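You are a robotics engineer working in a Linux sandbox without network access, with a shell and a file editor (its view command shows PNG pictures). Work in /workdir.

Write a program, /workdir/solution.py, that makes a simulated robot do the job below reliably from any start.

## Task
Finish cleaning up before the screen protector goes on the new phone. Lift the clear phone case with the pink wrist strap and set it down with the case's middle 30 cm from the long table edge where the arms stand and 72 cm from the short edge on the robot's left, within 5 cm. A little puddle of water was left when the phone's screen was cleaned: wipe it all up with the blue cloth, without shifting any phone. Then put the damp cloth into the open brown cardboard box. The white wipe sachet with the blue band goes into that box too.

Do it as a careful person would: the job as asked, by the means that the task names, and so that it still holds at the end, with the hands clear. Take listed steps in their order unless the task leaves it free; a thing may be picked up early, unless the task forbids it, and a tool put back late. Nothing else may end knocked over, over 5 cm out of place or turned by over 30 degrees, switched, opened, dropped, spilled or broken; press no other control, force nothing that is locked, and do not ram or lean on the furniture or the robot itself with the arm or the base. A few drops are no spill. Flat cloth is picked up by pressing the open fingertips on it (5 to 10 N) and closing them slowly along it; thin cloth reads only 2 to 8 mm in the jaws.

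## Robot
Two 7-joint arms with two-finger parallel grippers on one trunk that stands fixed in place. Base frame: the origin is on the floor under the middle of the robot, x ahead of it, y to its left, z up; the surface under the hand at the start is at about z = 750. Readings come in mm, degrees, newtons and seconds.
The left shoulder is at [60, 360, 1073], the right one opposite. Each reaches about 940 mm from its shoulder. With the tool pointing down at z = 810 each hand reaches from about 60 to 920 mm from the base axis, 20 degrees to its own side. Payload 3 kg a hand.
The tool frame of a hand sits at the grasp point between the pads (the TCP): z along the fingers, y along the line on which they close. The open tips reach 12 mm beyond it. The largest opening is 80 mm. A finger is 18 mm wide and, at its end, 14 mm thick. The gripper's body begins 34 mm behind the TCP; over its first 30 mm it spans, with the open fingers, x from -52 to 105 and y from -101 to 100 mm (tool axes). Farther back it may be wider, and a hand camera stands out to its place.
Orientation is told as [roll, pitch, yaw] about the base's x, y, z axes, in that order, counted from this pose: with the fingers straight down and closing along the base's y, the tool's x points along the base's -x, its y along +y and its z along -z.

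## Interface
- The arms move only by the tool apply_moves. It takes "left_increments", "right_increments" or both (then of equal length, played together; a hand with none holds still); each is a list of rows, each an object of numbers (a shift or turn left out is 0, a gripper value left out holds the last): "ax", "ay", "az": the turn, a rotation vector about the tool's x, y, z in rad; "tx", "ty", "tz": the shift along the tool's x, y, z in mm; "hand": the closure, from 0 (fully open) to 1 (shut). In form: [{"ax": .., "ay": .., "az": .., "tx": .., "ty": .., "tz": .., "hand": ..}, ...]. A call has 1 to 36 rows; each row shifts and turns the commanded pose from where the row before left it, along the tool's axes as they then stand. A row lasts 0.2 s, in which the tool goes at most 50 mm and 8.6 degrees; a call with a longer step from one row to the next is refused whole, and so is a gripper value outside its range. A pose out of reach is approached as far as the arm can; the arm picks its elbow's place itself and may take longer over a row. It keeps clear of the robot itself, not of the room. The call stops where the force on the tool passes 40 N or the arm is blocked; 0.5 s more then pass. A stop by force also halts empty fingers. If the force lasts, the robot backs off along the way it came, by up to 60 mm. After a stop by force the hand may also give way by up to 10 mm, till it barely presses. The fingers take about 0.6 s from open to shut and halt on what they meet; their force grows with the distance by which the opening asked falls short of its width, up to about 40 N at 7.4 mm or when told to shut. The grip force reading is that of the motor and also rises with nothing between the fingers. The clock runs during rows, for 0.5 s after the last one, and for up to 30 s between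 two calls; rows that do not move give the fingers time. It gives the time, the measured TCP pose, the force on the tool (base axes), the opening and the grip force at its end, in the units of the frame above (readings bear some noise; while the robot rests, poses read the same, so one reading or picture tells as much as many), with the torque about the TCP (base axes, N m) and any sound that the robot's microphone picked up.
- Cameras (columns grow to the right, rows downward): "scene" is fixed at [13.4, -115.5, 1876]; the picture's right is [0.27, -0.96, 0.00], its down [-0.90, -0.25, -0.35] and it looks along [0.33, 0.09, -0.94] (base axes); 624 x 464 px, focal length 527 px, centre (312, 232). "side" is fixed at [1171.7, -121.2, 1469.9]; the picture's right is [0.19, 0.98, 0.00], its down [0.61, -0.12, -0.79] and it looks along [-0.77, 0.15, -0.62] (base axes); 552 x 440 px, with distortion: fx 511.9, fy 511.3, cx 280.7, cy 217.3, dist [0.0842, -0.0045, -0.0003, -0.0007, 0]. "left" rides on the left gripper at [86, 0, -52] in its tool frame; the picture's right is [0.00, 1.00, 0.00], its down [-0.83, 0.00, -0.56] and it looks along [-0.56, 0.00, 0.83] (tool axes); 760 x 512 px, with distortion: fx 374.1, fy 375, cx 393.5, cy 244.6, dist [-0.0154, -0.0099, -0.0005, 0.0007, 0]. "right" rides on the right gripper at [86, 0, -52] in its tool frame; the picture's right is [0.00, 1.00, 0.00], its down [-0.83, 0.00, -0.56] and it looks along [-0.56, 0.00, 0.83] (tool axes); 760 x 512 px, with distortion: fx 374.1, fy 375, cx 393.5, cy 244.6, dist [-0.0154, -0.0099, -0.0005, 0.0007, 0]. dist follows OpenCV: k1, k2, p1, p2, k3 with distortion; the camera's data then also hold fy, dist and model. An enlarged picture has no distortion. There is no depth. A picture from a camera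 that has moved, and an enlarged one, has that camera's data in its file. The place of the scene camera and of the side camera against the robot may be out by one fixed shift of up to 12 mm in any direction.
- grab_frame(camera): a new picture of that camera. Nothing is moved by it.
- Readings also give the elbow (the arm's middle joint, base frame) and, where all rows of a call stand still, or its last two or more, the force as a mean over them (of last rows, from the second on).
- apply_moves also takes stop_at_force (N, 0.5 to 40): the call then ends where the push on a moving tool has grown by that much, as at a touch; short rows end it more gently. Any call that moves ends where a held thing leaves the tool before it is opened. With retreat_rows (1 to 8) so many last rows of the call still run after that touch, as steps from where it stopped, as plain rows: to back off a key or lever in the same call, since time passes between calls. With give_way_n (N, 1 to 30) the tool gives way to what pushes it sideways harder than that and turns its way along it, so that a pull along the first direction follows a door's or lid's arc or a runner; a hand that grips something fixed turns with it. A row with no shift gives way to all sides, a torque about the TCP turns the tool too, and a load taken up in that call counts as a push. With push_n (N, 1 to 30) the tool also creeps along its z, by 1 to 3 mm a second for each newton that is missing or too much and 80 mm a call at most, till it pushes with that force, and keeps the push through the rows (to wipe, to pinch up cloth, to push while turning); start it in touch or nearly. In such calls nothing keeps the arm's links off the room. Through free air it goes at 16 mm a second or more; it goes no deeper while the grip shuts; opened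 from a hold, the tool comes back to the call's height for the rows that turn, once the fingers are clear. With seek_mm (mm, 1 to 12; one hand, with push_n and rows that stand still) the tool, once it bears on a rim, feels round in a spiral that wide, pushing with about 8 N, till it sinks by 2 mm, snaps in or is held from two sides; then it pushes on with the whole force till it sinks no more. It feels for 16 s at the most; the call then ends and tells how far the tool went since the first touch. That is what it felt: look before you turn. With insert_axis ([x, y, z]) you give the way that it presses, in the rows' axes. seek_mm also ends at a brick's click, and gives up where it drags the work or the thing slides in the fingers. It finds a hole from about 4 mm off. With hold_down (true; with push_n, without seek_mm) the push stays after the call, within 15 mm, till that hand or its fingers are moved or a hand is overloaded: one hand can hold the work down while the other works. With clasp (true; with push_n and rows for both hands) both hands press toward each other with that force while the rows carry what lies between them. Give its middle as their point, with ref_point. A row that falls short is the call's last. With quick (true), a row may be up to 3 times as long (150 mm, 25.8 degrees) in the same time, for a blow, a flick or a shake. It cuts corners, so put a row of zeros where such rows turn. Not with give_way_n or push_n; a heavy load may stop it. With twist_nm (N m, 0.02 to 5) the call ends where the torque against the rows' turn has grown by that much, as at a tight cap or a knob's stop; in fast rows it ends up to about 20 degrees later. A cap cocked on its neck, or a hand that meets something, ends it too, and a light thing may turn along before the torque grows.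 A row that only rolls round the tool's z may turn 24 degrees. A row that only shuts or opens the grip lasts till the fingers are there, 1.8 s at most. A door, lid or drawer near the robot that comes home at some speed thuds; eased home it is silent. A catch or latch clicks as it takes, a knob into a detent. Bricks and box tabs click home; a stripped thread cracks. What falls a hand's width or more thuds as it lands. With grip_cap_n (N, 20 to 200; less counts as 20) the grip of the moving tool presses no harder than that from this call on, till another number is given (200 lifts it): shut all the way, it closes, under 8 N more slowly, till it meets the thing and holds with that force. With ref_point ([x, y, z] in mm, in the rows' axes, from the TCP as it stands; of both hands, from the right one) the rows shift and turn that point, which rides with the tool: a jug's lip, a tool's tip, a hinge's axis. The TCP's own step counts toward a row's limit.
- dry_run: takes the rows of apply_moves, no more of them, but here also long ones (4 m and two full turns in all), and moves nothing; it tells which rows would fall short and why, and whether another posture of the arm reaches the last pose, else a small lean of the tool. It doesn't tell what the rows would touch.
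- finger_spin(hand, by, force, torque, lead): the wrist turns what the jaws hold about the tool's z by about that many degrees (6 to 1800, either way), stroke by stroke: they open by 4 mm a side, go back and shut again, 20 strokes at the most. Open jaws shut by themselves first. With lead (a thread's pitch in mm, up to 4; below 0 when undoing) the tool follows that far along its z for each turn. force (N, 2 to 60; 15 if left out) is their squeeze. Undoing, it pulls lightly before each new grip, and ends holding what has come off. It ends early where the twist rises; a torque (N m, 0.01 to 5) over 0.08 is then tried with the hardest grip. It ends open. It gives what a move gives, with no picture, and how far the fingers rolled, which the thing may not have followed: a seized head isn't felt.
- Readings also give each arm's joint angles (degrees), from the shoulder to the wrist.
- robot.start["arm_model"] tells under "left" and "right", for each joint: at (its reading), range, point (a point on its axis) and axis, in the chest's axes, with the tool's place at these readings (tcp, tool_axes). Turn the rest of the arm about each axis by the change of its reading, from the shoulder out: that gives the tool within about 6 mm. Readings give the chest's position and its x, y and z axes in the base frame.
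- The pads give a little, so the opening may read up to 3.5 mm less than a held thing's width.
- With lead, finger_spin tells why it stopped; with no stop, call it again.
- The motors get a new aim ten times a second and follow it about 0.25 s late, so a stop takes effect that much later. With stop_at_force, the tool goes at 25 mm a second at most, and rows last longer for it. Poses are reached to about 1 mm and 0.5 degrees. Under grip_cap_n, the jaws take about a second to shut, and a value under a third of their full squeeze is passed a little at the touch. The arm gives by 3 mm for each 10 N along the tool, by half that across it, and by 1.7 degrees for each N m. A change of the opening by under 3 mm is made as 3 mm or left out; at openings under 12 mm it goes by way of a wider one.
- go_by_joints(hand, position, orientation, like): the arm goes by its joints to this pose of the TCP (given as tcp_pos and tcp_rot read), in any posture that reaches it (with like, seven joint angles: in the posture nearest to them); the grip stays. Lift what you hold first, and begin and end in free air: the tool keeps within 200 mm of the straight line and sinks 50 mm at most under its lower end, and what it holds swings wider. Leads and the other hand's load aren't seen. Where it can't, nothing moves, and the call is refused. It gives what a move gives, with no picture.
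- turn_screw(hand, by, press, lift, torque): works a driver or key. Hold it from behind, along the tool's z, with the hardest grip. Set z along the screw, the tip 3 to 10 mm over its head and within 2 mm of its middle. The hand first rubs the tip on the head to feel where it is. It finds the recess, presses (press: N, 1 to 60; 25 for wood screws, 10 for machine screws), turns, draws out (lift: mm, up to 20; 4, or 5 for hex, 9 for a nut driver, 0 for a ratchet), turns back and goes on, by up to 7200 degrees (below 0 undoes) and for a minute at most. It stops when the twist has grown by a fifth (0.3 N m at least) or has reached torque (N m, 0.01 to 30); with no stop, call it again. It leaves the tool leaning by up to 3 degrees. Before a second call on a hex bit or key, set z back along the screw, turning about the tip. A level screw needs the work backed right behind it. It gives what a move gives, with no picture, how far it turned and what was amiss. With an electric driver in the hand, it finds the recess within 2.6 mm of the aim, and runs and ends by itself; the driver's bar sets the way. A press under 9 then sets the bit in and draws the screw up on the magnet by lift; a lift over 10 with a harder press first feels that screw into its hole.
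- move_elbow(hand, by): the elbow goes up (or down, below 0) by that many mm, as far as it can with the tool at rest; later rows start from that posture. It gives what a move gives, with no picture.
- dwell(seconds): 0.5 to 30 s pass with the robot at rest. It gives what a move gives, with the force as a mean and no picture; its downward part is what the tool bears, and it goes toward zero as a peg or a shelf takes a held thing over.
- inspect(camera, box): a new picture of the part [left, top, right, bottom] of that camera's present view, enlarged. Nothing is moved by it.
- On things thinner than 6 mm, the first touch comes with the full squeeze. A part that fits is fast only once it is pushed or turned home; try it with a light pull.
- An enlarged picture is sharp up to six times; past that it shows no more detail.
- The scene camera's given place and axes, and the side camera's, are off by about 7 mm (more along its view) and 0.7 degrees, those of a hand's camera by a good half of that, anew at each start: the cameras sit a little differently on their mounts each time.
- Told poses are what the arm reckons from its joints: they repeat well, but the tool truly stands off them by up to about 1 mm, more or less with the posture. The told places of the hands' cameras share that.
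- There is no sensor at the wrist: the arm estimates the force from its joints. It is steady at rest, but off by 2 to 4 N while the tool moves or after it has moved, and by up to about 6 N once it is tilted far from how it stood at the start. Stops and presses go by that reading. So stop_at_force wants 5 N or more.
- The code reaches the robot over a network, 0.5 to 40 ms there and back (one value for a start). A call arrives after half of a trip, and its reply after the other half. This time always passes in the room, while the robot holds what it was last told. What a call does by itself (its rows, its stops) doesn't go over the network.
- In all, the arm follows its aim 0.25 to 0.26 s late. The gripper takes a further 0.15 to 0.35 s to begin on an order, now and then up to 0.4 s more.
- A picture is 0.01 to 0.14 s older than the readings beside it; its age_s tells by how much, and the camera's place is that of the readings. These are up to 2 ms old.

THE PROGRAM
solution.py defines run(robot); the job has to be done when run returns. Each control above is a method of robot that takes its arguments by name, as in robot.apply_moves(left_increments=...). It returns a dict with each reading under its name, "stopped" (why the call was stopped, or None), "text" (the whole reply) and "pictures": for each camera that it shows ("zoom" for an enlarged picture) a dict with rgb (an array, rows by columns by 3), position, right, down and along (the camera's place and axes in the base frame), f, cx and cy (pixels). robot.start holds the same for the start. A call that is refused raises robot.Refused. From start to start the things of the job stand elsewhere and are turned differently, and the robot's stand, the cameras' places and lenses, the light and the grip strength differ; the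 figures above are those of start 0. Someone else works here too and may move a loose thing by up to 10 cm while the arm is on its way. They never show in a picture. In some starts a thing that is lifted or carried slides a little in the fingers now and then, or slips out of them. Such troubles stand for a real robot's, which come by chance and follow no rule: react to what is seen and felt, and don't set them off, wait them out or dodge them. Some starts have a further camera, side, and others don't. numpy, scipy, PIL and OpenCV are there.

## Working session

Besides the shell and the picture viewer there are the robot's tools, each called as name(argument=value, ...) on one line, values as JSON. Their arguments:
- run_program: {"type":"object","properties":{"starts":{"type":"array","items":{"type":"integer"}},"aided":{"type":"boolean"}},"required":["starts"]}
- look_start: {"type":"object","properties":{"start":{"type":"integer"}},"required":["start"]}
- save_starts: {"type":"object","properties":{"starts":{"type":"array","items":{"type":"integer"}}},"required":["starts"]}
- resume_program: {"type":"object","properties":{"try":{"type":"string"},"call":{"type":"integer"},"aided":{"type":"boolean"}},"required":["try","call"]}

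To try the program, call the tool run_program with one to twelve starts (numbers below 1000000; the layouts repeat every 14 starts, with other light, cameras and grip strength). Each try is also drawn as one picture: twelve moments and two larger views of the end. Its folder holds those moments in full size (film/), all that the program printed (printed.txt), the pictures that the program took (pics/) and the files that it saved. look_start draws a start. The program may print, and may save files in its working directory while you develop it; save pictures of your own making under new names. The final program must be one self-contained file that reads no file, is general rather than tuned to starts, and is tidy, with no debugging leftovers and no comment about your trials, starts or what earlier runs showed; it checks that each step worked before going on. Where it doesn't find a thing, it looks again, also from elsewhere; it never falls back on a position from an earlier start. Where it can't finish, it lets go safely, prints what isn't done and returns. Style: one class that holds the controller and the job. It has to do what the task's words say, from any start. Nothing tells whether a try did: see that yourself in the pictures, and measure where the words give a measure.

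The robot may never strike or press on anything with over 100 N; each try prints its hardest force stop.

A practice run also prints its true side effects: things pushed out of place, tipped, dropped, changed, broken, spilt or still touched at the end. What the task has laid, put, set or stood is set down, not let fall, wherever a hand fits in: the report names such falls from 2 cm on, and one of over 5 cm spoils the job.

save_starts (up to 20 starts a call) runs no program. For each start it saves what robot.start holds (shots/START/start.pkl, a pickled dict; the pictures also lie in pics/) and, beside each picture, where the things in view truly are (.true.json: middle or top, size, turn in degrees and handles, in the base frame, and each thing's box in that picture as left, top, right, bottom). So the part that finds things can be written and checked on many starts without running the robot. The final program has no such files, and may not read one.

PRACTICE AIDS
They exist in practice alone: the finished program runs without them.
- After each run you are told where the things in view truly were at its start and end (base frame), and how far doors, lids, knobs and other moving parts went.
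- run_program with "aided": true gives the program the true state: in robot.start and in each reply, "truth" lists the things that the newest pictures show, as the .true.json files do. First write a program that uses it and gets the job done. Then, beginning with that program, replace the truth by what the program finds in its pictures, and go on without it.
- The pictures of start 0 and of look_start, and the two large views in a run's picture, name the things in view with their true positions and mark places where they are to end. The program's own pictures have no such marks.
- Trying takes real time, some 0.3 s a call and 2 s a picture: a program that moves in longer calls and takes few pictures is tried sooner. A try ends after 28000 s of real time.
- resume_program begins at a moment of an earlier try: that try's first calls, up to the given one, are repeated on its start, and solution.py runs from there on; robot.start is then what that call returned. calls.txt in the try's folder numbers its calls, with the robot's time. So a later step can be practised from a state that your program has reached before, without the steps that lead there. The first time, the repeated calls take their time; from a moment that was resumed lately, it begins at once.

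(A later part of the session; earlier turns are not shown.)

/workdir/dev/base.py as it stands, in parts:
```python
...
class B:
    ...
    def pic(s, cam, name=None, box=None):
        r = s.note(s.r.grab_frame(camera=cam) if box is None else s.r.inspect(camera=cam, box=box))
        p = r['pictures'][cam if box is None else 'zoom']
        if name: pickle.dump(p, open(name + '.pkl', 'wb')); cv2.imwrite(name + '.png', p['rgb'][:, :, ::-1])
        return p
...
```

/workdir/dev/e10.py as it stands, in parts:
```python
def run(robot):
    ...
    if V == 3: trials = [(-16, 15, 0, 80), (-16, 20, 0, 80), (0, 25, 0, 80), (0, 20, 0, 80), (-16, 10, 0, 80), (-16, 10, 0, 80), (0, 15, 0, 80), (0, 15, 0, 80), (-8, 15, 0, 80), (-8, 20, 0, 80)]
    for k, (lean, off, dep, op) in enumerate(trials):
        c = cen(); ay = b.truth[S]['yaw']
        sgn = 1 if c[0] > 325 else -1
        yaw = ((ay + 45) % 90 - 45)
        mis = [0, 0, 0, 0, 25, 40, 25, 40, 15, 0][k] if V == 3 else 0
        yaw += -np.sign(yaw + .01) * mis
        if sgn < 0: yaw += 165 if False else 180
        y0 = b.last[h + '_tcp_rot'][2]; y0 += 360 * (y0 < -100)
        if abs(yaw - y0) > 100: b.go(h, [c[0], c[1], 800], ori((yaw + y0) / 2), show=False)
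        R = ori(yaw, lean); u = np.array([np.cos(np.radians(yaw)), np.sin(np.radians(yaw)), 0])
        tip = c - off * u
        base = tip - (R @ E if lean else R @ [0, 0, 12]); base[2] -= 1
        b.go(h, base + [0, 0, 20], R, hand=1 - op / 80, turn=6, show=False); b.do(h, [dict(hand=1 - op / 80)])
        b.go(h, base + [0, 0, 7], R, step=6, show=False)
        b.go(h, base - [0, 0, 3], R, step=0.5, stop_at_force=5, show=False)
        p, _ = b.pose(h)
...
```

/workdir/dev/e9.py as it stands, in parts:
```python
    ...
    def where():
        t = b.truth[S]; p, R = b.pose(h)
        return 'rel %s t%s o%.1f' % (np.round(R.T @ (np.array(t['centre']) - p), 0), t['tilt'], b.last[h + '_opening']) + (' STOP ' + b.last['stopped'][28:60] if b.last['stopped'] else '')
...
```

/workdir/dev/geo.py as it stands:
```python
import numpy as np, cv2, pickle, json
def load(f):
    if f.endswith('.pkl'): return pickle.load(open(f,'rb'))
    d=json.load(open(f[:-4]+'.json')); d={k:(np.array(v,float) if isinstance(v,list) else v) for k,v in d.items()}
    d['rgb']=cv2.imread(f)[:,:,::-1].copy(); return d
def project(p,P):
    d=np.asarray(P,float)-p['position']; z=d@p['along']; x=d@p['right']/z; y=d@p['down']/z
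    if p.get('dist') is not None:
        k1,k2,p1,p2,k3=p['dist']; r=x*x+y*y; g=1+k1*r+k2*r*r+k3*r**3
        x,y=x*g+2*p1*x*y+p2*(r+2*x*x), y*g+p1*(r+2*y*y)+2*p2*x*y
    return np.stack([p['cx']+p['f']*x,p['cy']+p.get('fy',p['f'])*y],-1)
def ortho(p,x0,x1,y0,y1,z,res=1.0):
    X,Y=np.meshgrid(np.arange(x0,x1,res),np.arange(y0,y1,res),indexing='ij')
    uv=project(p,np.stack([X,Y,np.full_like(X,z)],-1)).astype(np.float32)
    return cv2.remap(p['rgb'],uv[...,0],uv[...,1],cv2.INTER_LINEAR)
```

View /workdir/runs/003_start0/c6.png

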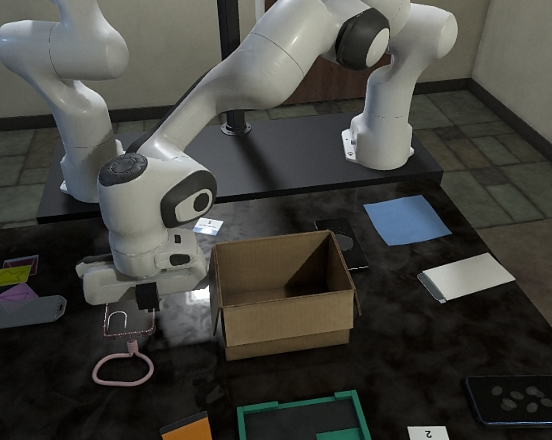

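```bash
mkdir -p /workdir/src; cd /workdir; cat > src/a_head.py <<'EOF'
"""Clear the desk before a screen protector goes on.

The case is moved to its place, the puddle is wiped off the phone, and the cloth and the wet-wipe
sachet go into the box. Everything is found with the two hand cameras. Lengths are in mm and angles
in degrees; a "pose" on the table is (x, y, heading) in the base frame.
"""
import itertools

import cv2
import numpy as np
from scipy import ndimage
from scipy.spatial.transform import Rotation


class DeskCleanup:
    """Controller, vision and job. A step that goes wrong raises RuntimeError and is tried again."""

    # Heights.
    TABLE = 750.0
    TIP = 12.0
    ON_TABLE = TABLE + TIP
    RIM = TABLE + 130.0
    OVER_BOX = RIM + 45.0
    SCREEN = TABLE + 10.0

    # The robot.
    SHOULDER = {"left": np.array([60.0, 360.0]), "right": np.array([60.0, -360.0])}
    PARK = {"left": ((330.0, 650.0, 1150.0), 30.0), "right": ((330.0, -650.0, 1150.0), -30.0)}
    WRIST_MIDDLE = {"left": -45.0, "right": 45.0}
    WRIST_SWING = 145.0
    WRIST_HEIGHT = 207.0
    REACH = (250.0, 775.0)
    CAMERA_PLACE = np.array([86.0, 0.0, -52.0])
    CAMERA_AXIS = np.array([-0.56, 0.0, 0.83])
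    CAMERA_DOWN_PITCH = 34.0
    HAND_BLOCKS = (
        ((-10, 10), (-56, 56), (-32, 12)),
        ((-20, 20), (-102, 102), (-108, -32)),
        ((-53, -28), (-16, 16), (-80, -37)),
        ((74, 108), (-14, 14), (-80, -41)),
        ((-45, 45), (-45, 45), (-230, -105)),
        ((-25, 25), (-90, 90), (-155, -112)),
    )

    # The things, as half sizes along and across their heading.
    CASE = (86.0, 42.0)
    CASE_WALL = 41.0
    STRAP_LENGTH = 115.0
    PHONE = (82.0, 38.0)
    SACHET = (25.0, 27.5)
    SACHET_BAND = 16.0
    BOX_RIM = np.array([105.0, 77.5])
    BOX_FLAPS = np.array([122.5, 94.0])
    FLAP_DROP = 73.0
    CLOTH = (76.0, 76.0)

    # The job.
    GOAL_FROM_EDGES = (300.0, -720.0)
    GOAL_TOLERANCE = 22.0
    BOX_MARGIN = 14.0
    SEAT_ANGLE = 32.0
    SURVEY = (("left", (380.0, 250.0), 520.0, 0.0), ("left", (620.0, 200.0), 560.0, 12.0),
              ("right", (380.0, -250.0), 520.0, 0.0), ("right", (620.0, -250.0), 560.0, 12.0))

    def __init__(self, robot):
        self.robot = robot
        self.state = robot.start
        self.hand_points = np.array([
            point for block in self.HAND_BLOCKS for point in itertools.product(
                *(np.linspace(low, high, int(np.ceil((high - low) / 25)) + 1) for low, high in block))])
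        self.table = None
        self.box = None
        self.clutter = None
        self.places = {}
        self.grips = {}
        self.surveys = 0
        self.case_lifted = False
        self.wipes = 0

    # ------------------------------------------------------------------ geometry

    @staticmethod
    def axes(yaw, pitch=0.0, roll=0.0):
        """The tool's axes as columns; a positive pitch raises the camera's side."""
        turn = Rotation.from_euler("xyz", [roll, pitch, yaw], degrees=True)
        return turn.as_matrix() @ np.diag([-1.0, 1.0, -1.0])

    @staticmethod
    def spin(angle):
        cos, sin = np.cos(np.radians(angle)), np.sin(np.radians(angle))
        return np.array([[cos, -sin], [sin, cos]])

    @staticmethod
    def wrap(angle, period=360.0):
        return (angle + period / 2) % period - period / 2

    @staticmethod
    def at_height(points, z):
        points = np.asarray(points, float)
        return np.concatenate([points, np.full(points.shape[:-1] + (1,), float(z))], axis=-1)

    @staticmethod
    def corners(half):
        return np.array([[1, 1], [1, -1], [-1, -1], [-1, 1]]) * np.asarray(half)

    @staticmethod
    def lattice(along, across):
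        return np.stack(np.meshgrid(along, across, indexing="ij"), axis=-1)

    @staticmethod
    def gap(first, second):
        return float(np.hypot(first[0] - second[0], first[1] - second[1]))

    def to_base(self, pose, points):
        return np.asarray(points, float) @ self.spin(pose[2]).T + np.asarray(pose[:2])

    def to_local(self, pose, points):
        return (np.asarray(points, float) - np.asarray(pose[:2])) @ self.spin(pose[2])

    def outside(self, pose, half, points, radius=0.0):
        """Signed distance of points from a rounded rectangle, below zero inside it."""
        excess = np.abs(self.to_local(pose, points)) - np.asarray(half) + radius
        return np.linalg.norm(np.maximum(excess, 0), axis=-1) + np.minimum(excess.max(-1), 0) - radius

    def on_table(self, points):
        """How far points lie inside the table's near and left edges."""
        local = self.to_local(self.table, points)
        return np.minimum(local[..., 0], -local[..., 1])

    def from_box(self, points):
        """Distance of points in space from the box, whose flaps hang outward from its rim."""
        above = points[..., 2] - self.RIM
        flare = np.clip(-above / self.FLAP_DROP, 0, 1) * (self.BOX_FLAPS - self.BOX_RIM).max()
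        aside = self.outside(self.box, self.BOX_RIM, points[..., :2]) - flare
        return np.where(above > 0, np.hypot(np.maximum(aside, 0), above), aside)

    def from_things(self, points, but=()):
        """Distance of points on the table from the known flat things."""
        nearest = np.full(np.shape(points)[:-1], np.inf)
        for name, half in (("phone", self.PHONE), ("sachet", self.SACHET), ("cloth", self.CLOTH),
                           ("case", self.CASE)):
            if name in self.places and name not in but:
                distance = self.outside(self.places[name], half, points)
                nearest = np.minimum(nearest, np.abs(distance) if name == "case" else distance)
        return nearest

    def hand_clearance(self, position, yaw, pitch=0.0):
        """Distance between the box and the hand, for one TCP position or an array of them."""
        body = self.hand_points @ self.axes(yaw, pitch).T
        return self.from_box(np.asarray(position, float)[..., None, :] + body).min(-1)

    def wrist_turn(self, hand, position, yaw):
        """How far the wrist stands from the middle of its range at that TCP position and yaw."""
        arm = np.asarray(position, float)[..., :2] - self.SHOULDER[hand]
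        bearing = np.degrees(np.arctan2(arm[..., 1], arm[..., 0]))
        return self.wrap(yaw - bearing - self.WRIST_MIDDLE[hand]), bearing + self.WRIST_MIDDLE[hand]

    def reaches(self, hand, position, yaw, pitch=0.0):
        wrist = np.asarray(position, float) - self.WRIST_HEIGHT * self.axes(yaw, pitch)[:, 2]
        span = np.linalg.norm(wrist[..., :2] - self.SHOULDER[hand], axis=-1)
        turn = self.wrist_turn(hand, position, yaw)[0]
        return (span >= self.REACH[0]) & (span <= self.REACH[1]) & (np.abs(turn) <= self.WRIST_SWING)

    def nearest_hand(self, place):
        return "left" if place[1] > 0 else "right"

EOF
cat > src/b_motion.py <<'EOF'
    # ------------------------------------------------------------------ motion

    def position(self, hand):
        return np.array(self.state[hand + "_tcp_pos"], float)

    def yaw(self, hand):
        return self.state[hand + "_tcp_rot"][2]

    def pitch(self, hand):
        return self.state[hand + "_tcp_rot"][1]

    def opening(self, hand):
        return self.state[hand + "_opening"]

    def holds(self, hand):
        """Whether the jaws still read the width of the thing that they took."""
        return hand in self.grips and self.opening(hand) > self.grips[hand]["least"]

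    def play(self, hand, rows, **options):
        """Run rows on one arm and return why they stopped early, if they did."""
        for first in range(0, len(rows), 36):
            self.state = self.robot.apply_moves(**{hand + "_increments": rows[first:first + 36]}, **options)
            if self.state["stopped"]:
                break
        stopped = self.state["stopped"]
        if hand in self.grips:
            if stopped and "left the tool" in stopped:
                self.state = self.robot.dwell(seconds=1.0)
            if not self.holds(hand):
                raise RuntimeError("the %s slipped out of the fingers" % self.grips.pop(hand)["name"])
        return stopped

    def path_rows(self, hand, target, yaw, pitch, step):
        """Rows for a straight move that starts and ends gently and keeps the wrist in its range."""
        start = self.position(hand)
        roll0, pitch0, yaw0 = self.state[hand + "_tcp_rot"]
        first = np.array([sum(self.wrist_turn(hand, start, yaw0)), pitch0, roll0])
        last = np.array([sum(self.wrist_turn(hand, target, yaw)), pitch, 0.0])
        count = int(np.ceil(max(np.linalg.norm(target - start) / step, np.linalg.norm(last - first) / 8, 1)))
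        shares = np.array([0.5] + [1.0] * (count - 1) + [0.5] if count > 1 else [1.0])
        rows, frame, done = [], self.axes(*first), 0.0
        for share in shares / shares.sum():
            done += share
            following = self.axes(*(first + (last - first) * done))
            shift = frame.T @ (target - start) * share
            turn = Rotation.from_matrix(frame.T @ following).as_rotvec()
            rows.append(dict(zip(("tx", "ty", "tz", "ax", "ay", "az"), map(float, (*shift, *turn)))))
            frame = following
        return rows

    def move(self, hand, target, yaw=None, pitch=0.0, step=45.0, opening=None):
        """Move in a straight line through free air and check the arrival."""
        target = np.array(target, float)
        yaw = self.yaw(hand) if yaw is None else yaw
        for _ in range(3):
            rows = self.path_rows(hand, target, yaw, pitch, step)
            if opening is not None:
                rows[0]["hand"] = 1 - opening / 80
            stopped = self.play(hand, rows)
            if stopped and "left the tool" not in stopped:
                raise RuntimeError("the %s arm was stopped: %s" % (hand, stopped))
            if np.linalg.norm(self.position(hand) - target) < 6 and abs(self.wrap(self.yaw(hand) - yaw)) < 4:
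                return
        raise RuntimeError("the %s hand does not reach its aim" % hand)

    def rise(self, hand, z, step=35.0):
        here = self.position(hand)
        if here[2] < z - 3:
            self.move(hand, (here[0], here[1], z), pitch=self.pitch(hand), step=step)

    def park(self, hand):
        place, yaw = self.PARK[hand]
        if np.linalg.norm(self.position(hand) - place) > 20:
            self.rise(hand, self.OVER_BOX + 40)
            self.move(hand, place, yaw, opening=80.0)

    def travel(self, hand, target, yaw, pitch=0.0, opening=None, alone=True):
        """Go up, across and down, so that the hand passes over the box."""
        if alone:
            self.park("right" if hand == "left" else "left")
        self.rise(hand, self.OVER_BOX)
        self.move(hand, (target[0], target[1], max(target[2], self.OVER_BOX)), yaw, pitch, opening=opening)
        if target[2] < self.OVER_BOX:
            self.move(hand, target, yaw, pitch, step=30.0)

    def shift_rows(self, hand, shift, step):
        """Rows for a shift in base axes from the commanded pose, which keeps a push as it is."""
        count = max(1, int(np.ceil(np.linalg.norm(shift) / step)))
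        local = self.axes(*self.state[hand + "_tcp_rot"][::-1]).T @ np.array(shift, float) / count
        return [dict(zip(("tx", "ty", "tz"), map(float, local))) for _ in range(count)]

    def touch_down(self, hand, lowest, step=1.0):
        """Sink slowly until the hand bears on something, at most to that height."""
        for _ in range(3):
            depth = self.position(hand)[2] - lowest
            stopped = self.play(hand, self.shift_rows(hand, (0, 0, -depth), step), stop_at_force=5)
            if not stopped:
                raise RuntimeError("the %s hand met nothing on its way down" % hand)
            if "as much as was asked" in stopped:
                return self.position(hand)[2]
        raise RuntimeError("the %s hand could not touch down gently" % hand)

    def set_jaws(self, hand, opening):
        self.grips.pop(hand, None)
        self.play(hand, [{"hand": 1 - opening / 80}, {}])

    def take(self, hand, name, least, most):
        """Note a thing as held if the jaws read a fitting width."""
        if not least < self.opening(hand) < most:
            raise RuntimeError("the jaws missed the %s" % name)
        self.grips[hand] = {"name": name, "least": least, "from": self.position(hand), "yaw": self.yaw(hand)}

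    def recover(self):
        """Put back what is still held, then free the fingers and raise both hands."""
        for hand in self.SHOULDER:
            try:
                if self.holds(hand):
                    grip = self.grips[hand]
                    if self.gap(self.position(hand), grip["from"]) > 30:
                        self.rise(hand, self.RIM + 160)
                        self.move(hand, (*grip["from"][:2], self.RIM + 160), grip["yaw"])
                    self.move(hand, grip["from"] + (0, 0, 15), grip["yaw"], step=20.0)
                    self.touch_down(hand, self.ON_TABLE - 4)
            except (RuntimeError, self.robot.Refused) as trouble:
                print("While putting back:", trouble)
            try:
                if self.position(hand)[2] < self.OVER_BOX - 3 or hand in self.grips:
                    self.set_jaws(hand, min(80.0, max(self.opening(hand) + 20, 30.0)))
                    self.rise(hand, self.OVER_BOX, step=20.0)
            except (RuntimeError, self.robot.Refused) as trouble:
                print("While backing off:", trouble)

EOF
cat > src/c_vision.py <<'EOF'
    # ------------------------------------------------------------------ pictures

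    @staticmethod
    def project(picture, points):
        """Pixel positions of points in the base frame."""
        ray = np.asarray(points, float) - picture["position"]
        depth = np.maximum(ray @ picture["along"], 1.0)
        x = np.clip(ray @ picture["right"] / depth, -1.6, 1.6)
        y = np.clip(ray @ picture["down"] / depth, -1.6, 1.6)
        if picture.get("dist") is not None:
            k1, k2, p1, p2, k3 = picture["dist"]
            r = x * x + y * y
            gain = 1 + r * (k1 + r * (k2 + r * k3))
            x, y = (x * gain + 2 * p1 * x * y + p2 * (r + 2 * x * x),
                    y * gain + 2 * p2 * x * y + p1 * (r + 2 * y * y))
        return np.stack([picture["cx"] + picture["f"] * x,
                         picture["cy"] + picture.get("fy", picture["f"]) * y], axis=-1)

    def silhouette(self, picture, points):
        """Mask of the convex body spanned by points in the base frame."""
        mask = np.zeros(picture["rgb"].shape[:2], np.uint8)
        hull = cv2.convexHull(np.round(self.project(picture, points) * 8).astype(np.int32))
        return cv2.fillConvexPoly(mask, hull, 1, shift=3) > 0

    def mask_fingers(self, picture, hand):
        """Add to the picture which of its pixels the fingers leave free."""
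        half = self.opening(hand) / 2
        frame = self.axes(*self.state[hand + "_tcp_rot"][::-1])
        outline = np.array([(x, half + y, z) for x in (-13, 14)
                            for y, z in ((-5, 16), (19, 16), (-5, -34), (32, -34))])
        picture["free"] = ~np.any([self.silhouette(picture, self.position(hand) + outline * (1, side, 1) @ frame.T)
                                   for side in (-1, 1)], axis=0)
        return picture

    def grab(self, hand):
        return self.mask_fingers(dict(self.robot.grab_frame(camera=hand)["pictures"][hand]), hand)

    def enlarge(self, hand, picture, points):
        """An enlarged picture of the part of the present view that shows these points."""
        pixels = self.project(picture, points)
        size = picture["rgb"].shape[1::-1]
        low, high = np.clip(pixels.min(0), 0, size).astype(int), np.clip(pixels.max(0), 0, size).astype(int)
        if (high - low).min() < 30:
            return picture
        reply = self.robot.inspect(camera=hand, box=[*map(int, low), *map(int, high)])
        return self.mask_fingers(dict(reply["pictures"]["zoom"]), hand)

    def look(self, hand, place, distance, tilt=0.0, yaw=0.0, alone=True):
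        """Take a picture of a place on the table, straight down or tilted forward."""
        pitch = self.CAMERA_DOWN_PITCH - tilt
        frame = self.axes(yaw, pitch)
        camera = np.array([place[0], place[1], self.TABLE]) - distance * frame @ self.CAMERA_AXIS
        self.travel(hand, camera - frame @ self.CAMERA_PLACE, yaw, pitch, opening=80.0, alone=alone)
        return self.grab(hand)

    def look_at(self, hand, place, distance):
        """Look at a place from as nearly above it as the arm comfortably gets."""
        arm = np.array(place[:2]) - self.SHOULDER[hand]
        span = np.linalg.norm(arm)
        if span <= 640:
            return self.look(hand, self.SHOULDER[hand] + arm * max(1.0, 250 / span), distance)
        tilt = min(30.0, np.degrees(np.arctan2(span - 640, distance)) + 5)
        return self.look(hand, place, distance, tilt, np.degrees(np.arctan2(arm[1], arm[0])))

    def top_view(self, picture, pose, half, z, res):
        """The level z as seen from above, with rows along the pose's heading and columns across it."""
        grid = self.lattice(*(np.arange(-reach, reach + res / 2, res) for reach in half))
        points = self.to_base(pose, grid)
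        pixels = self.project(picture, self.at_height(points, z)).astype(np.float32)
        source = picture["rgb"].astype(np.float32)
        pixels_per_cell = res * picture["f"] / max(picture["position"][2] - z, 50.0)
        if pixels_per_cell > 1.2:
            source = cv2.GaussianBlur(source, (0, 0), 0.35 * pixels_per_cell)
        rgb = cv2.remap(source, pixels, None, cv2.INTER_LINEAR, borderMode=cv2.BORDER_REPLICATE)
        free = cv2.remap(picture["free"].astype(np.uint8), pixels, None, cv2.INTER_NEAREST) > 0
        return {"rgb": rgb, "free": free, "points": points, "grid": grid, "res": res}

    @staticmethod
    def disc(size):
        size = max(3, int(round(size)) | 1)
        return cv2.getStructuringElement(cv2.MORPH_ELLIPSE, (size, size))

    @staticmethod
    def blueness(rgb):
        return np.clip(((rgb[..., 2] - rgb[..., 0]) / (rgb[..., 2] + rgb[..., 0] + 60) - 0.14) / 0.08, 0, 1)

    @staticmethod
    def pinkness(rgb):
        return ((rgb[..., 0] + rgb[..., 2]) / 2 - rgb[..., 1]) / (rgb.mean(-1) + 30)

    @staticmethod
    def edges(view, level, weak):
        """Direction of rising brightness, of length near 1 on any edge stronger than `weak` a cell."""
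        smooth = cv2.GaussianBlur(np.log(level + 15), (0, 0), 0.9)
        rise = np.stack(np.gradient(smooth))
        return rise / np.sqrt((rise ** 2).sum(0) + weak ** 2) * view["free"]

    # ------------------------------------------------------------------ finding the things

    def evidence(self, name, view):
        """Maps of what speaks for the outline of that thing."""
        rgb = view["rgb"]
        if name == "case":
            pink = self.pinkness(cv2.GaussianBlur(rgb, (0, 0), max(0.7, 1.2 / view["res"])))
            ridge = cv2.morphologyEx(pink, cv2.MORPH_TOPHAT, self.disc(15 / view["res"]))
            return [np.clip((ridge - 0.015) / 0.05, 0, 1) * view["free"]]
        if name == "phone":
            along, across = self.edges(view, rgb.mean(-1), 0.03)
            return [along ** 2 - across ** 2, 2 * along * across]
        return [*self.edges(view, rgb[..., 2], 0.05), self.blueness(rgb) * view["free"]]

    def template(self, name, heading, res):
        """Filters that go with the maps of evidence; a full match scores about 1."""
        half, radius = {"case": (np.subtract(self.CASE, 1), 11), "phone": (self.PHONE, 9)}.get(name, (self.SACHET, 0))
        cells = int((np.hypot(*half) + 10) / res)
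        grid = self.lattice(*[np.arange(-cells, cells + 1) * res] * 2)
        distance = self.outside((0, 0, heading), half, grid, radius)
        width = max(0.8 * res, 1.3)
        line = np.exp(-0.5 * (distance / width) ** 2)
        line /= line.sum()
        if name == "case":
            flanks = np.exp(-0.5 * ((np.abs(distance) - 8) / width) ** 2)
            return [line - 0.7 * flanks / flanks.sum()]
        along, across = np.gradient(distance, res)
        if name == "phone":
            return [line * (along ** 2 - across ** 2), line * 2 * along * across]
        inside = distance < -1
        band = inside & (self.to_local((0, 0, heading), grid)[..., 0] > half[0] - self.SACHET_BAND)
        body = inside & ~band
        if name == "sachet back":
            return [-line * along, -line * across, -0.5 * inside / inside.sum()]
        return [-0.6 * line * along, -0.6 * line * across, 0.5 * (band / band.sum() - body / body.sum())]

    def match(self, name, picture, centre, reach, headings, res, z, count=1):
        """The best few poses of a thing within reach of a centre, each with its score."""
        border = 42 if name.startswith("sachet") else 106
        view = self.top_view(picture, (centre[0], centre[1], 0), np.add(reach, border), z, res)
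        maps = [layer.astype(np.float32) for layer in self.evidence(name, view)]
        scores = np.array([sum(cv2.filter2D(layer, -1, kernel.astype(np.float32), borderType=cv2.BORDER_CONSTANT)
                               for layer, kernel in zip(maps, self.template(name, heading, res)))
                           for heading in headings])
        best = np.where((np.abs(view["grid"]) <= reach).all(-1), scores.max(0), -1)
        found = []
        for _ in range(count):
            cell = np.unravel_index(best.argmax(), best.shape)
            place = view["points"][cell]
            found.append((best[cell], np.array([*place, headings[scores[:, cell[0], cell[1]].argmax()]])))
            best[np.linalg.norm(view["points"] - place, axis=-1) < 40] = -1
        return found

    def candidates(self, name, picture, near, z, least):
        """Well fitting poses of a thing, best first: near a place, or anywhere in the picture."""
        centre, reach = (near, (130, 130)) if near is not None else (picture["position"], (480, 520))
        headings = np.arange(0, 360, 10) if name.startswith("sachet") else np.arange(0, 180, 4)
        found = []
        for score, pose in self.match(name, picture, centre, reach, headings, 2.0, z, 2 if near is not None else 5):
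            if score > 0.6 * least and self.on_table(pose[:2]) > -15:
                fine = pose[2] + np.arange(-1, 1.01, 0.2) * (headings[1] * 0.75)
                found += self.match(name, picture, pose, (5, 5), fine, 1.0, z)
        return sorted((item for item in found if item[0] > least), key=lambda item: -item[0])

    def see_case(self, picture, near=None):
        """Pose of the case, heading toward its strap."""
        for score, pose in self.candidates("case", picture, near, self.TABLE + 9, 0.4):
            view = self.top_view(picture, pose, (200, 100), self.TABLE + 5, 2.0)
            pink = self.pinkness(cv2.GaussianBlur(view["rgb"], (0, 0), 1.0))
            strap = (pink > np.median(pink) + 0.045) & view["free"] & (view["rgb"].mean(-1) > 45)
            along = view["grid"][..., 0]
            lead = strap[along > self.CASE[0] + 8].sum() - strap[along < -self.CASE[0] - 8].sum()
            if near is not None and abs(self.wrap(pose[2] - near[2], 180)) < 10 and self.gap(pose, near) < 20:
                lead += 150 * np.cos(np.radians(pose[2] - near[2]))
            return score, np.array([*pose[:2], self.wrap(pose[2] + 180 * (lead < 0))])
        return None

    def see_phone(self, picture, near=None):
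        """Pose of the wet phone; a phone that is not yet known has to show its puddle."""
        for score, pose in self.candidates("phone", picture, near, self.SCREEN, 0.3):
            if (near is not None and self.gap(pose, near) < 20) or len(self.see_water(picture, pose, 20.0)):
                return score, pose
        return None

    def see_water(self, picture, phone, least):
        """Points of the screen, in the phone's own axes, under grey patches at least that wide."""
        view = self.top_view(picture, phone, np.subtract(self.PHONE, 3), self.SCREEN, 0.5)
        level = np.log(cv2.GaussianBlur(view["rgb"].mean(-1), (0, 0), 1.5) + 15)
        patches = cv2.morphologyEx(level, cv2.MORPH_OPEN, self.disc(least / 0.5))
        glass = ndimage.grey_opening(patches, size=(151, 1))
        wet = (patches - glass > 0.25) & view["free"] & (self.blueness(view["rgb"]) < 0.5)
        return view["grid"][wet]

    def see_sachet(self, picture, near=None, z=TABLE + 1.5):
        """Pose of the sachet, heading toward its blue band; near its last place also face down."""
        for score, pose in self.candidates("sachet", picture, near, z, 0.6):
            if self.is_white(picture, pose, z, (-20, 5)):
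                return score, pose
        if near is not None:
            for score, pose in self.candidates("sachet back", picture, near, z, 0.72):
                if all(self.is_white(picture, pose, z, part) for part in ((-21, -12), (-12, 12), (12, 21))):
                    return 0.5 * score, pose
        return None

    def is_white(self, picture, pose, z, part):
        """Whether that stretch of a sachet's face is colourless and lighter than the table round it."""
        view = self.top_view(picture, pose, (40, 40), z, 1.0)
        along, across = view["grid"][..., 0], np.abs(view["grid"][..., 1])
        face = np.median(view["rgb"][(along > part[0]) & (along < part[1]) & (across < 22)], axis=0)
        around = np.percentile(view["rgb"].mean(-1)[np.abs(view["grid"]).max(-1) > 33], 30)
        return np.ptp(face) < 0.36 * face.max() and face[0] < 1.2 * face[2] and face.mean() > 1.25 * around + 10

    def cloth_patch(self, picture, centre, reach):
        """The largest sharply bounded blue patch, as a top view with its mask."""
        view = self.top_view(picture, (centre[0], centre[1], 0), reach, self.TABLE + 3, 2.0)
        blue = self.blueness(cv2.GaussianBlur(view["rgb"], (0, 0), 1.0)) > 0.6
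        blue = cv2.morphologyEx((blue & view["free"]).astype(np.uint8), cv2.MORPH_OPEN, self.disc(5))
        labels, count = ndimage.label(blue)
        tint = view["rgb"][..., 2] - view["rgb"][..., 0]
        for label in 1 + np.argsort(-np.bincount(labels.ravel(), minlength=count + 1)[1:]):
            patch = (labels == label).astype(np.uint8)
            if patch.sum() * 4 < 2000:
                break
            ring = (cv2.dilate(patch, self.disc(13)) > cv2.dilate(patch, self.disc(5))) & view["free"]
            if ring.any() and np.percentile(tint[ring], 70) < 0.3 * np.median(tint[patch > 0]):
                return dict(view, mask=ndimage.binary_fill_holes(patch))
        return None

    def see_cloth(self, picture, near=None):
        """Pose of the blue cloth, scored by the area that shows."""
        centre, reach = (near, (220, 220)) if near is not None else (picture["position"], (480, 520))
        view = self.cloth_patch(picture, centre, reach)
        if view is None:
            return None
        points = view["points"][view["mask"]]
        heading = cv2.minAreaRect(points.astype(np.float32))[2]
        return len(points), np.array([*points.mean(0), self.wrap(heading, 90)])

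    def box_outline(self, pose):
        low = self.RIM - self.FLAP_DROP
        levels = ((self.BOX_RIM, self.RIM), (self.BOX_RIM, self.TABLE),
                  ((self.BOX_FLAPS[0], self.BOX_RIM[1]), low), ((self.BOX_RIM[0], self.BOX_FLAPS[1]), low))
        return np.vstack([self.at_height(self.to_base(pose, self.corners(half)), z) for half, z in levels])

    def cardboard(self, picture):
        """Per pixel +1 for cardboard brown, -1 for anything else and 0 where the view is blocked."""
        rgb = cv2.GaussianBlur(picture["rgb"].astype(np.float32), (0, 0), 1.5)
        red, green, blue = rgb[..., 0], rgb[..., 1], rgb[..., 2]
        warmth = (red - blue) / (red + blue + 70)
        redness = (red - green) / (red + green + 70)
        brown = np.minimum((warmth - 0.115) / 0.03, (redness - 0.045) / 0.015)
        return np.clip(brown, -1, 1) * (picture["free"] & (self.blueness(rgb) < 0.9))

    def see_box(self, pictures, near=None):
        """Pose of the box from its brown silhouette, and the share of the silhouette that is brown."""
        maps = [self.cardboard(picture) for picture in pictures]

        def support(pose):
            return sum(brown[self.silhouette(picture, self.box_outline(pose))].sum()
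                       for picture, brown in zip(pictures, maps))

        if near is None:
            grid = self.lattice(np.arange(200, 1000, 10.0), np.arange(-700, 700, 10.0))
            votes = sum(cv2.remap(brown, self.project(picture, self.at_height(grid, self.RIM - 40)).astype(np.float32),
                                  None, cv2.INTER_NEAREST) for picture, brown in zip(pictures, maps))
            votes = cv2.blur(np.where(self.on_table(grid) > 0, votes, -1), (17, 17))
            near = grid[np.unravel_index(votes.argmax(), votes.shape)]
        fits = []
        for heading in (near[2:] if len(near) > 2 else (0, 45, 90, 135)):
            pose = np.array([near[0], near[1], heading], float)
            score = support(pose)
            for step in (16, 8, 4, 2, 1):
                for _ in range(12):
                    trials = pose + np.vstack([np.eye(3), -np.eye(3)]) * (step, step, step / 2)
                    scores = [support(trial) for trial in trials]
                    if max(scores) <= score:
                        break
                    score, pose = max(scores), trials[np.argmax(scores)]
            fits.append((score, pose))
        score, pose = max(fits, key=lambda fit: fit[0])
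        seen = sum(np.abs(brown[self.silhouette(picture, self.box_outline(pose))]).sum()
                   for picture, brown in zip(pictures, maps))
        return pose if seen > 5000 and score > 0.6 * seen else None

    def line_profile(self, picture, pose, half):
        """For each line along the pose's heading, the share of it that shows as an edge."""
        view = self.top_view(picture, pose, half, self.TABLE, 2.0)
        free = cv2.erode(view["free"].astype(np.uint8), self.disc(5)) > 0
        along, across = self.edges(view, view["rgb"][..., :2].mean(-1), 0.03)
        share = ((across ** 2 - along ** 2) * free).sum(0) / np.maximum(free.sum(0), 0.6 * len(free))
        return share, view["points"][len(free) // 2]

    def see_table(self, pictures):
        """Pose of the table's near left corner, from its two edges in the survey pictures."""
        left_edges, near_edges = [], []
        for picture in pictures:
            x, y = picture["position"][:2]
            if y > 0:
                lines = []
                for heading in np.arange(-10, 10.1, 0.5):
                    share, points = self.line_profile(picture, (x + 130, 450, heading), (240, 260))
                    lines.append((share.max(), heading, *points[share.argmax()]))
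                if max(lines)[0] > 0.45:
                    left_edges.append(max(lines)[1:])
        if not left_edges:
            return None
        heading, *on_left = np.mean(left_edges, axis=0)
        for picture in pictures:
            x, y = picture["position"][:2]
            if x < 470:
                middle = np.clip(y, -100, on_left[1] - 330)
                profiles = [self.line_profile(picture, (300, middle, heading - 90 + lean), (320, 130))
                            for lean in (0, -0.5, 0.5, -1, 1)]
                share = np.max([profile[0] for profile in profiles], axis=0)
                peaks = np.flatnonzero((share > 0.4) & (share == ndimage.maximum_filter1d(share, 5)))
                if len(peaks):
                    near_edges.append(profiles[0][1][peaks[-1]])
        if not near_edges:
            return None
        ahead = self.to_local((0, 0, heading), near_edges)[:, 0]
        aside = self.to_local((0, 0, heading), on_left)[1]
        return np.array([*self.to_base((0, 0, heading), (ahead[ahead > ahead.max() - 18].mean(), aside)), heading])

    def see_clutter(self, pictures, centre, reach):
        """A map of the sharp outlines that show on the table in every picture that covers them."""
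        seen, marked = False, True
        for picture in pictures:
            view = self.top_view(picture, (centre[0], centre[1], 0), reach, self.TABLE + 2, 2.0)
            strength = (self.edges(view, view["rgb"].max(-1), 0.09) ** 2).sum(0)
            outline = cv2.dilate((strength > 0.5).astype(np.uint8), self.disc(5)) > 0
            seen, marked = seen | view["free"], marked & (outline | ~view["free"])
        mask = cv2.morphologyEx((seen & marked).astype(np.uint8), cv2.MORPH_CLOSE, self.disc(9))
        return {"mask": mask, "origin": view["points"][0, 0]}

    @staticmethod
    def cluttered(clutter, points):
        """The share of these points (along their last but one axis) that lie on clutter."""
        cells = np.round((points - clutter["origin"]) / 2.0).astype(int)
        cells = np.clip(cells, 0, np.subtract(clutter["mask"].shape, 1))
        return clutter["mask"][cells[..., 0], cells[..., 1]].mean(-1)

EOF
cat > dev/off.py <<'EOF'
import sys, glob, json, pickle, time, numpy as np, cv2
sys.path.insert(0,'/workdir/dev')
from geo import load
from scipy.spatial.transform import Rotation as Rot
def cls():
    ns={}; exec(''.join(open(f).read() for f in sorted(glob.glob('/workdir/src/[a-z]_*.py'))),ns); return ns['DeskCleanup']
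class Fake: start={}; Refused=ValueError
def make(): return cls()(Fake())
def fm(c,p,opening=80.,ref=None):
    "finger mask from the camera's own pose"
    q=ref or p
    A=np.stack([q['right'],q['down'],q['along']],1); B=np.array([[0,1,0],[-.83,0,-.56],[-.56,0,.83]]).T
    U,_,V=np.linalg.svd(A@B.T); R=U@V; pos=q['position']-R@np.array([86,0,-52.])
    e=Rot.from_matrix(R@np.diag([-1.,1,-1])).as_euler('xyz',degrees=True)
    c.state={'h_tcp_pos':pos,'h_tcp_rot':list(e),'h_opening':opening}
    return c.mask_fingers(dict(p),'h')
def data(s): 
    d=glob.glob(f'/workdir/runs/01[56]_start{s}')[0]; return d,json.load(open(d+'/truth.json'))
EOF
cat > dev/t1.py <<'EOF'
from off import *
c=make()
for s in range(14,28):
    d,T=data(s); t0=time.time()
    P=[fm(c,load(f'{d}/{n}.pkl')) for n in ('L1','L2','R1','R2')]; t=T['R2']
    ph=t['new phone']['centre']; ex,ey=ph[0]-200,ph[1]+300
    c.table=c.see_table(P); out=f'{s} table {np.round(c.table-[ex,ey,0],1)}'
    b=t['open cardboard box']
    def db(p): return None if p is None else np.round([p[0]-b['centre'][0],p[1]-b['centre'][1],c.wrap(p[2]-b['yaw'],180)])
    box=c.see_box(P); out+=f' box {db(box)} close {db(c.see_box([fm(c,load(d+"/box.pkl"))],box))}'
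    print(out,'%.1fs'%(time.time()-t0))
    for name,key,f,off,per in (('case','clear phone case',c.see_case,90,360),('phone','new phone',c.see_phone,90,180),('cloth','microfibre cloth',c.see_cloth,0,90),('sachet','wet wipe sachet',c.see_sachet,90,360)):
        o=[]
        for p in P:
            r=f(p); g=t[key]
            o.append('-' if r is None else '%.2f(%.0f,%.0f,%.0f)'%(r[0],r[1][0]-g['centre'][0],r[1][1]-g['centre'][1],c.wrap(r[1][2]-g.get('yaw',0)-off,per)))
        print('    ',name,' '.join(o),'%.1fs'%(time.time()-t0))
EOF
cd dev; python3 t1.py
```

```text
14 table [ 6.8  5.8 -0.8] box None close None 2.9s
     case 0.60(-0,3,-1) 0.65(-0,3,-1) - - 10.8s
     phone 0.74(-2,2,-1) 0.69(172,183,-43) 0.65(-0,-16,0) 0.48(0,-15,-1) 26.9s
     cloth 5826.00(-1,2,1) 4838.00(12,2,0) 1684.00(3,-69,0) 1071.00(17,-76,9) 27.1s
     sachet 0.97(-1,3,0) 0.62(-0,3,3) 0.96(1,-10,0) 0.61(4,-10,0) 36.4sTraceback (most recent call last):
  File "/workdir/dev/t1.py", line 6, in <module>
    ph=t['new phone']['centre']; ex,ey=ph[0]-200,ph[1]+300
       ~^^^^^^^^^^^^^
KeyError: 'new phone'
```

```bash
cd /workdir/dev; cat > t2.py <<'EOF'
from off import *
c=make()
for s in range(14,28):
    d,T=data(s); b=T['box']['open cardboard box']; pose=np.array([*b['centre'][:2],b['yaw']])
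    o=[]
    for n in ('L2','R2'):
        p=fm(c,load(f'{d}/{n}.pkl')); m=c.silhouette(p,c.box_outline(pose)).astype(np.uint8)
        i=(cv2.erode(m,c.disc(17))>0)&p['free']; r=(cv2.dilate(m,c.disc(61))>cv2.dilate(m,c.disc(21)))&p['free']
        rgb=cv2.GaussianBlur(p['rgb'].astype(np.float32),(0,0),1.5); R,G,B=rgb.transpose(2,0,1)
        w=(R-B)/(R+B+70); q=(R-G)/(R+G+70)
        o.append('in w%s q%s out w%s q%s'%tuple(np.round(100*np.percentile(a[k],pp)).astype(int) for k,pp in ((i,[5,50]),(r,[50,90])) for a in (w,q)))
    print(s,*o)
EOF
python3 t2.py; python3 - <<'EOF'
import sys; sys.path.insert(0,'/workdir/dev')
from off import *
c=make(); ims=[]
for s,n in ((14,'L2'),(20,'box'),(22,'L1'),(26,'R2')):
    d,T=data(s); b=T['box']['open cardboard box']; pose=np.array([*b['centre'][:2],b['yaw']])
    p=fm(c,load(f'{d}/{n}.pkl')); im=p['rgb'][...,::-1].copy()
    for m,col in ((c.silhouette(p,c.box_outline(pose)),(0,255,0)),(~p['free'],(0,0,255))):
        cv2.drawContours(im,cv2.findContours(m.astype(np.uint8),0,1)[0],-1,col,1)
    ims.append(im)
cv2.imwrite('/workdir/view/a.png',np.vstack([np.hstack(ims[:2]),np.hstack(ims[2:])]))
EOF
```

```text
14 in w[ 9 14] q[3 6] out w[-1  3] q[0 1] in w[ 5 12] q[1 5] out w[2 5] q[1 2]
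15 in w[11 16] q[3 5] out w[1 5] q[0 2] in w[ 9 17] q[3 8] out w[5 7] q[2 3]
16 in w[13 17] q[5 6] out w[3 6] q[1 2] in w[ 9 16] q[4 6] out w[4 6] q[1 2]
17 in w[12 17] q[4 6] out w[2 7] q[0 3] in w[ 5 14] q[2 5] out w[3 6] q[1 2]
18 in w[10 16] q[3 5] out w[0 6] q[-1  2] in w[ 7 14] q[2 5] out w[2 5] q[1 2]
19 in w[13 18] q[5 7] out w[4 7] q[2 3] in w[ 5 13] q[2 5] out w[5 7] q[1 3]
20 in w[14 18] q[5 6] out w[3 7] q[1 3] in w[ 9 16] q[3 6] out w[6 8] q[2 3]
21 in w[11 16] q[4 5] out w[1 5] q[0 2] in w[ 5 13] q[1 4] out w[3 5] q[0 1]
22 in w[12 17] q[5 6] out w[1 6] q[1 3] in w[ 6 14] q[2 5] out w[2 4] q[0 1]
23 in w[ 9 14] q[2 5] out w[-1  3] q[-1  1] in w[ 6 14] q[2 6] out w[1 3] q[0 1]
24 in w[ 8 13] q[3 4] out w[-1  3] q[-1  1] in w[ 6 11] q[1 4] out w[-1  2] q[-1  1]
25 in w[10 15] q[4 6] out w[2 6] q[1 3] in w[10 14] q[4 6] out w[3 5] q[1 3]
26 in w[13 18] q[5 7] out w[3 6] q[1 3] in w[ 6 14] q[2 5] out w[2 5] q[0 1]
27 in w[10 15] q[3 6] out w[1 4] q[0 2] in w[ 3 10] q[0 3] out w[0 4] q[0 1]
```

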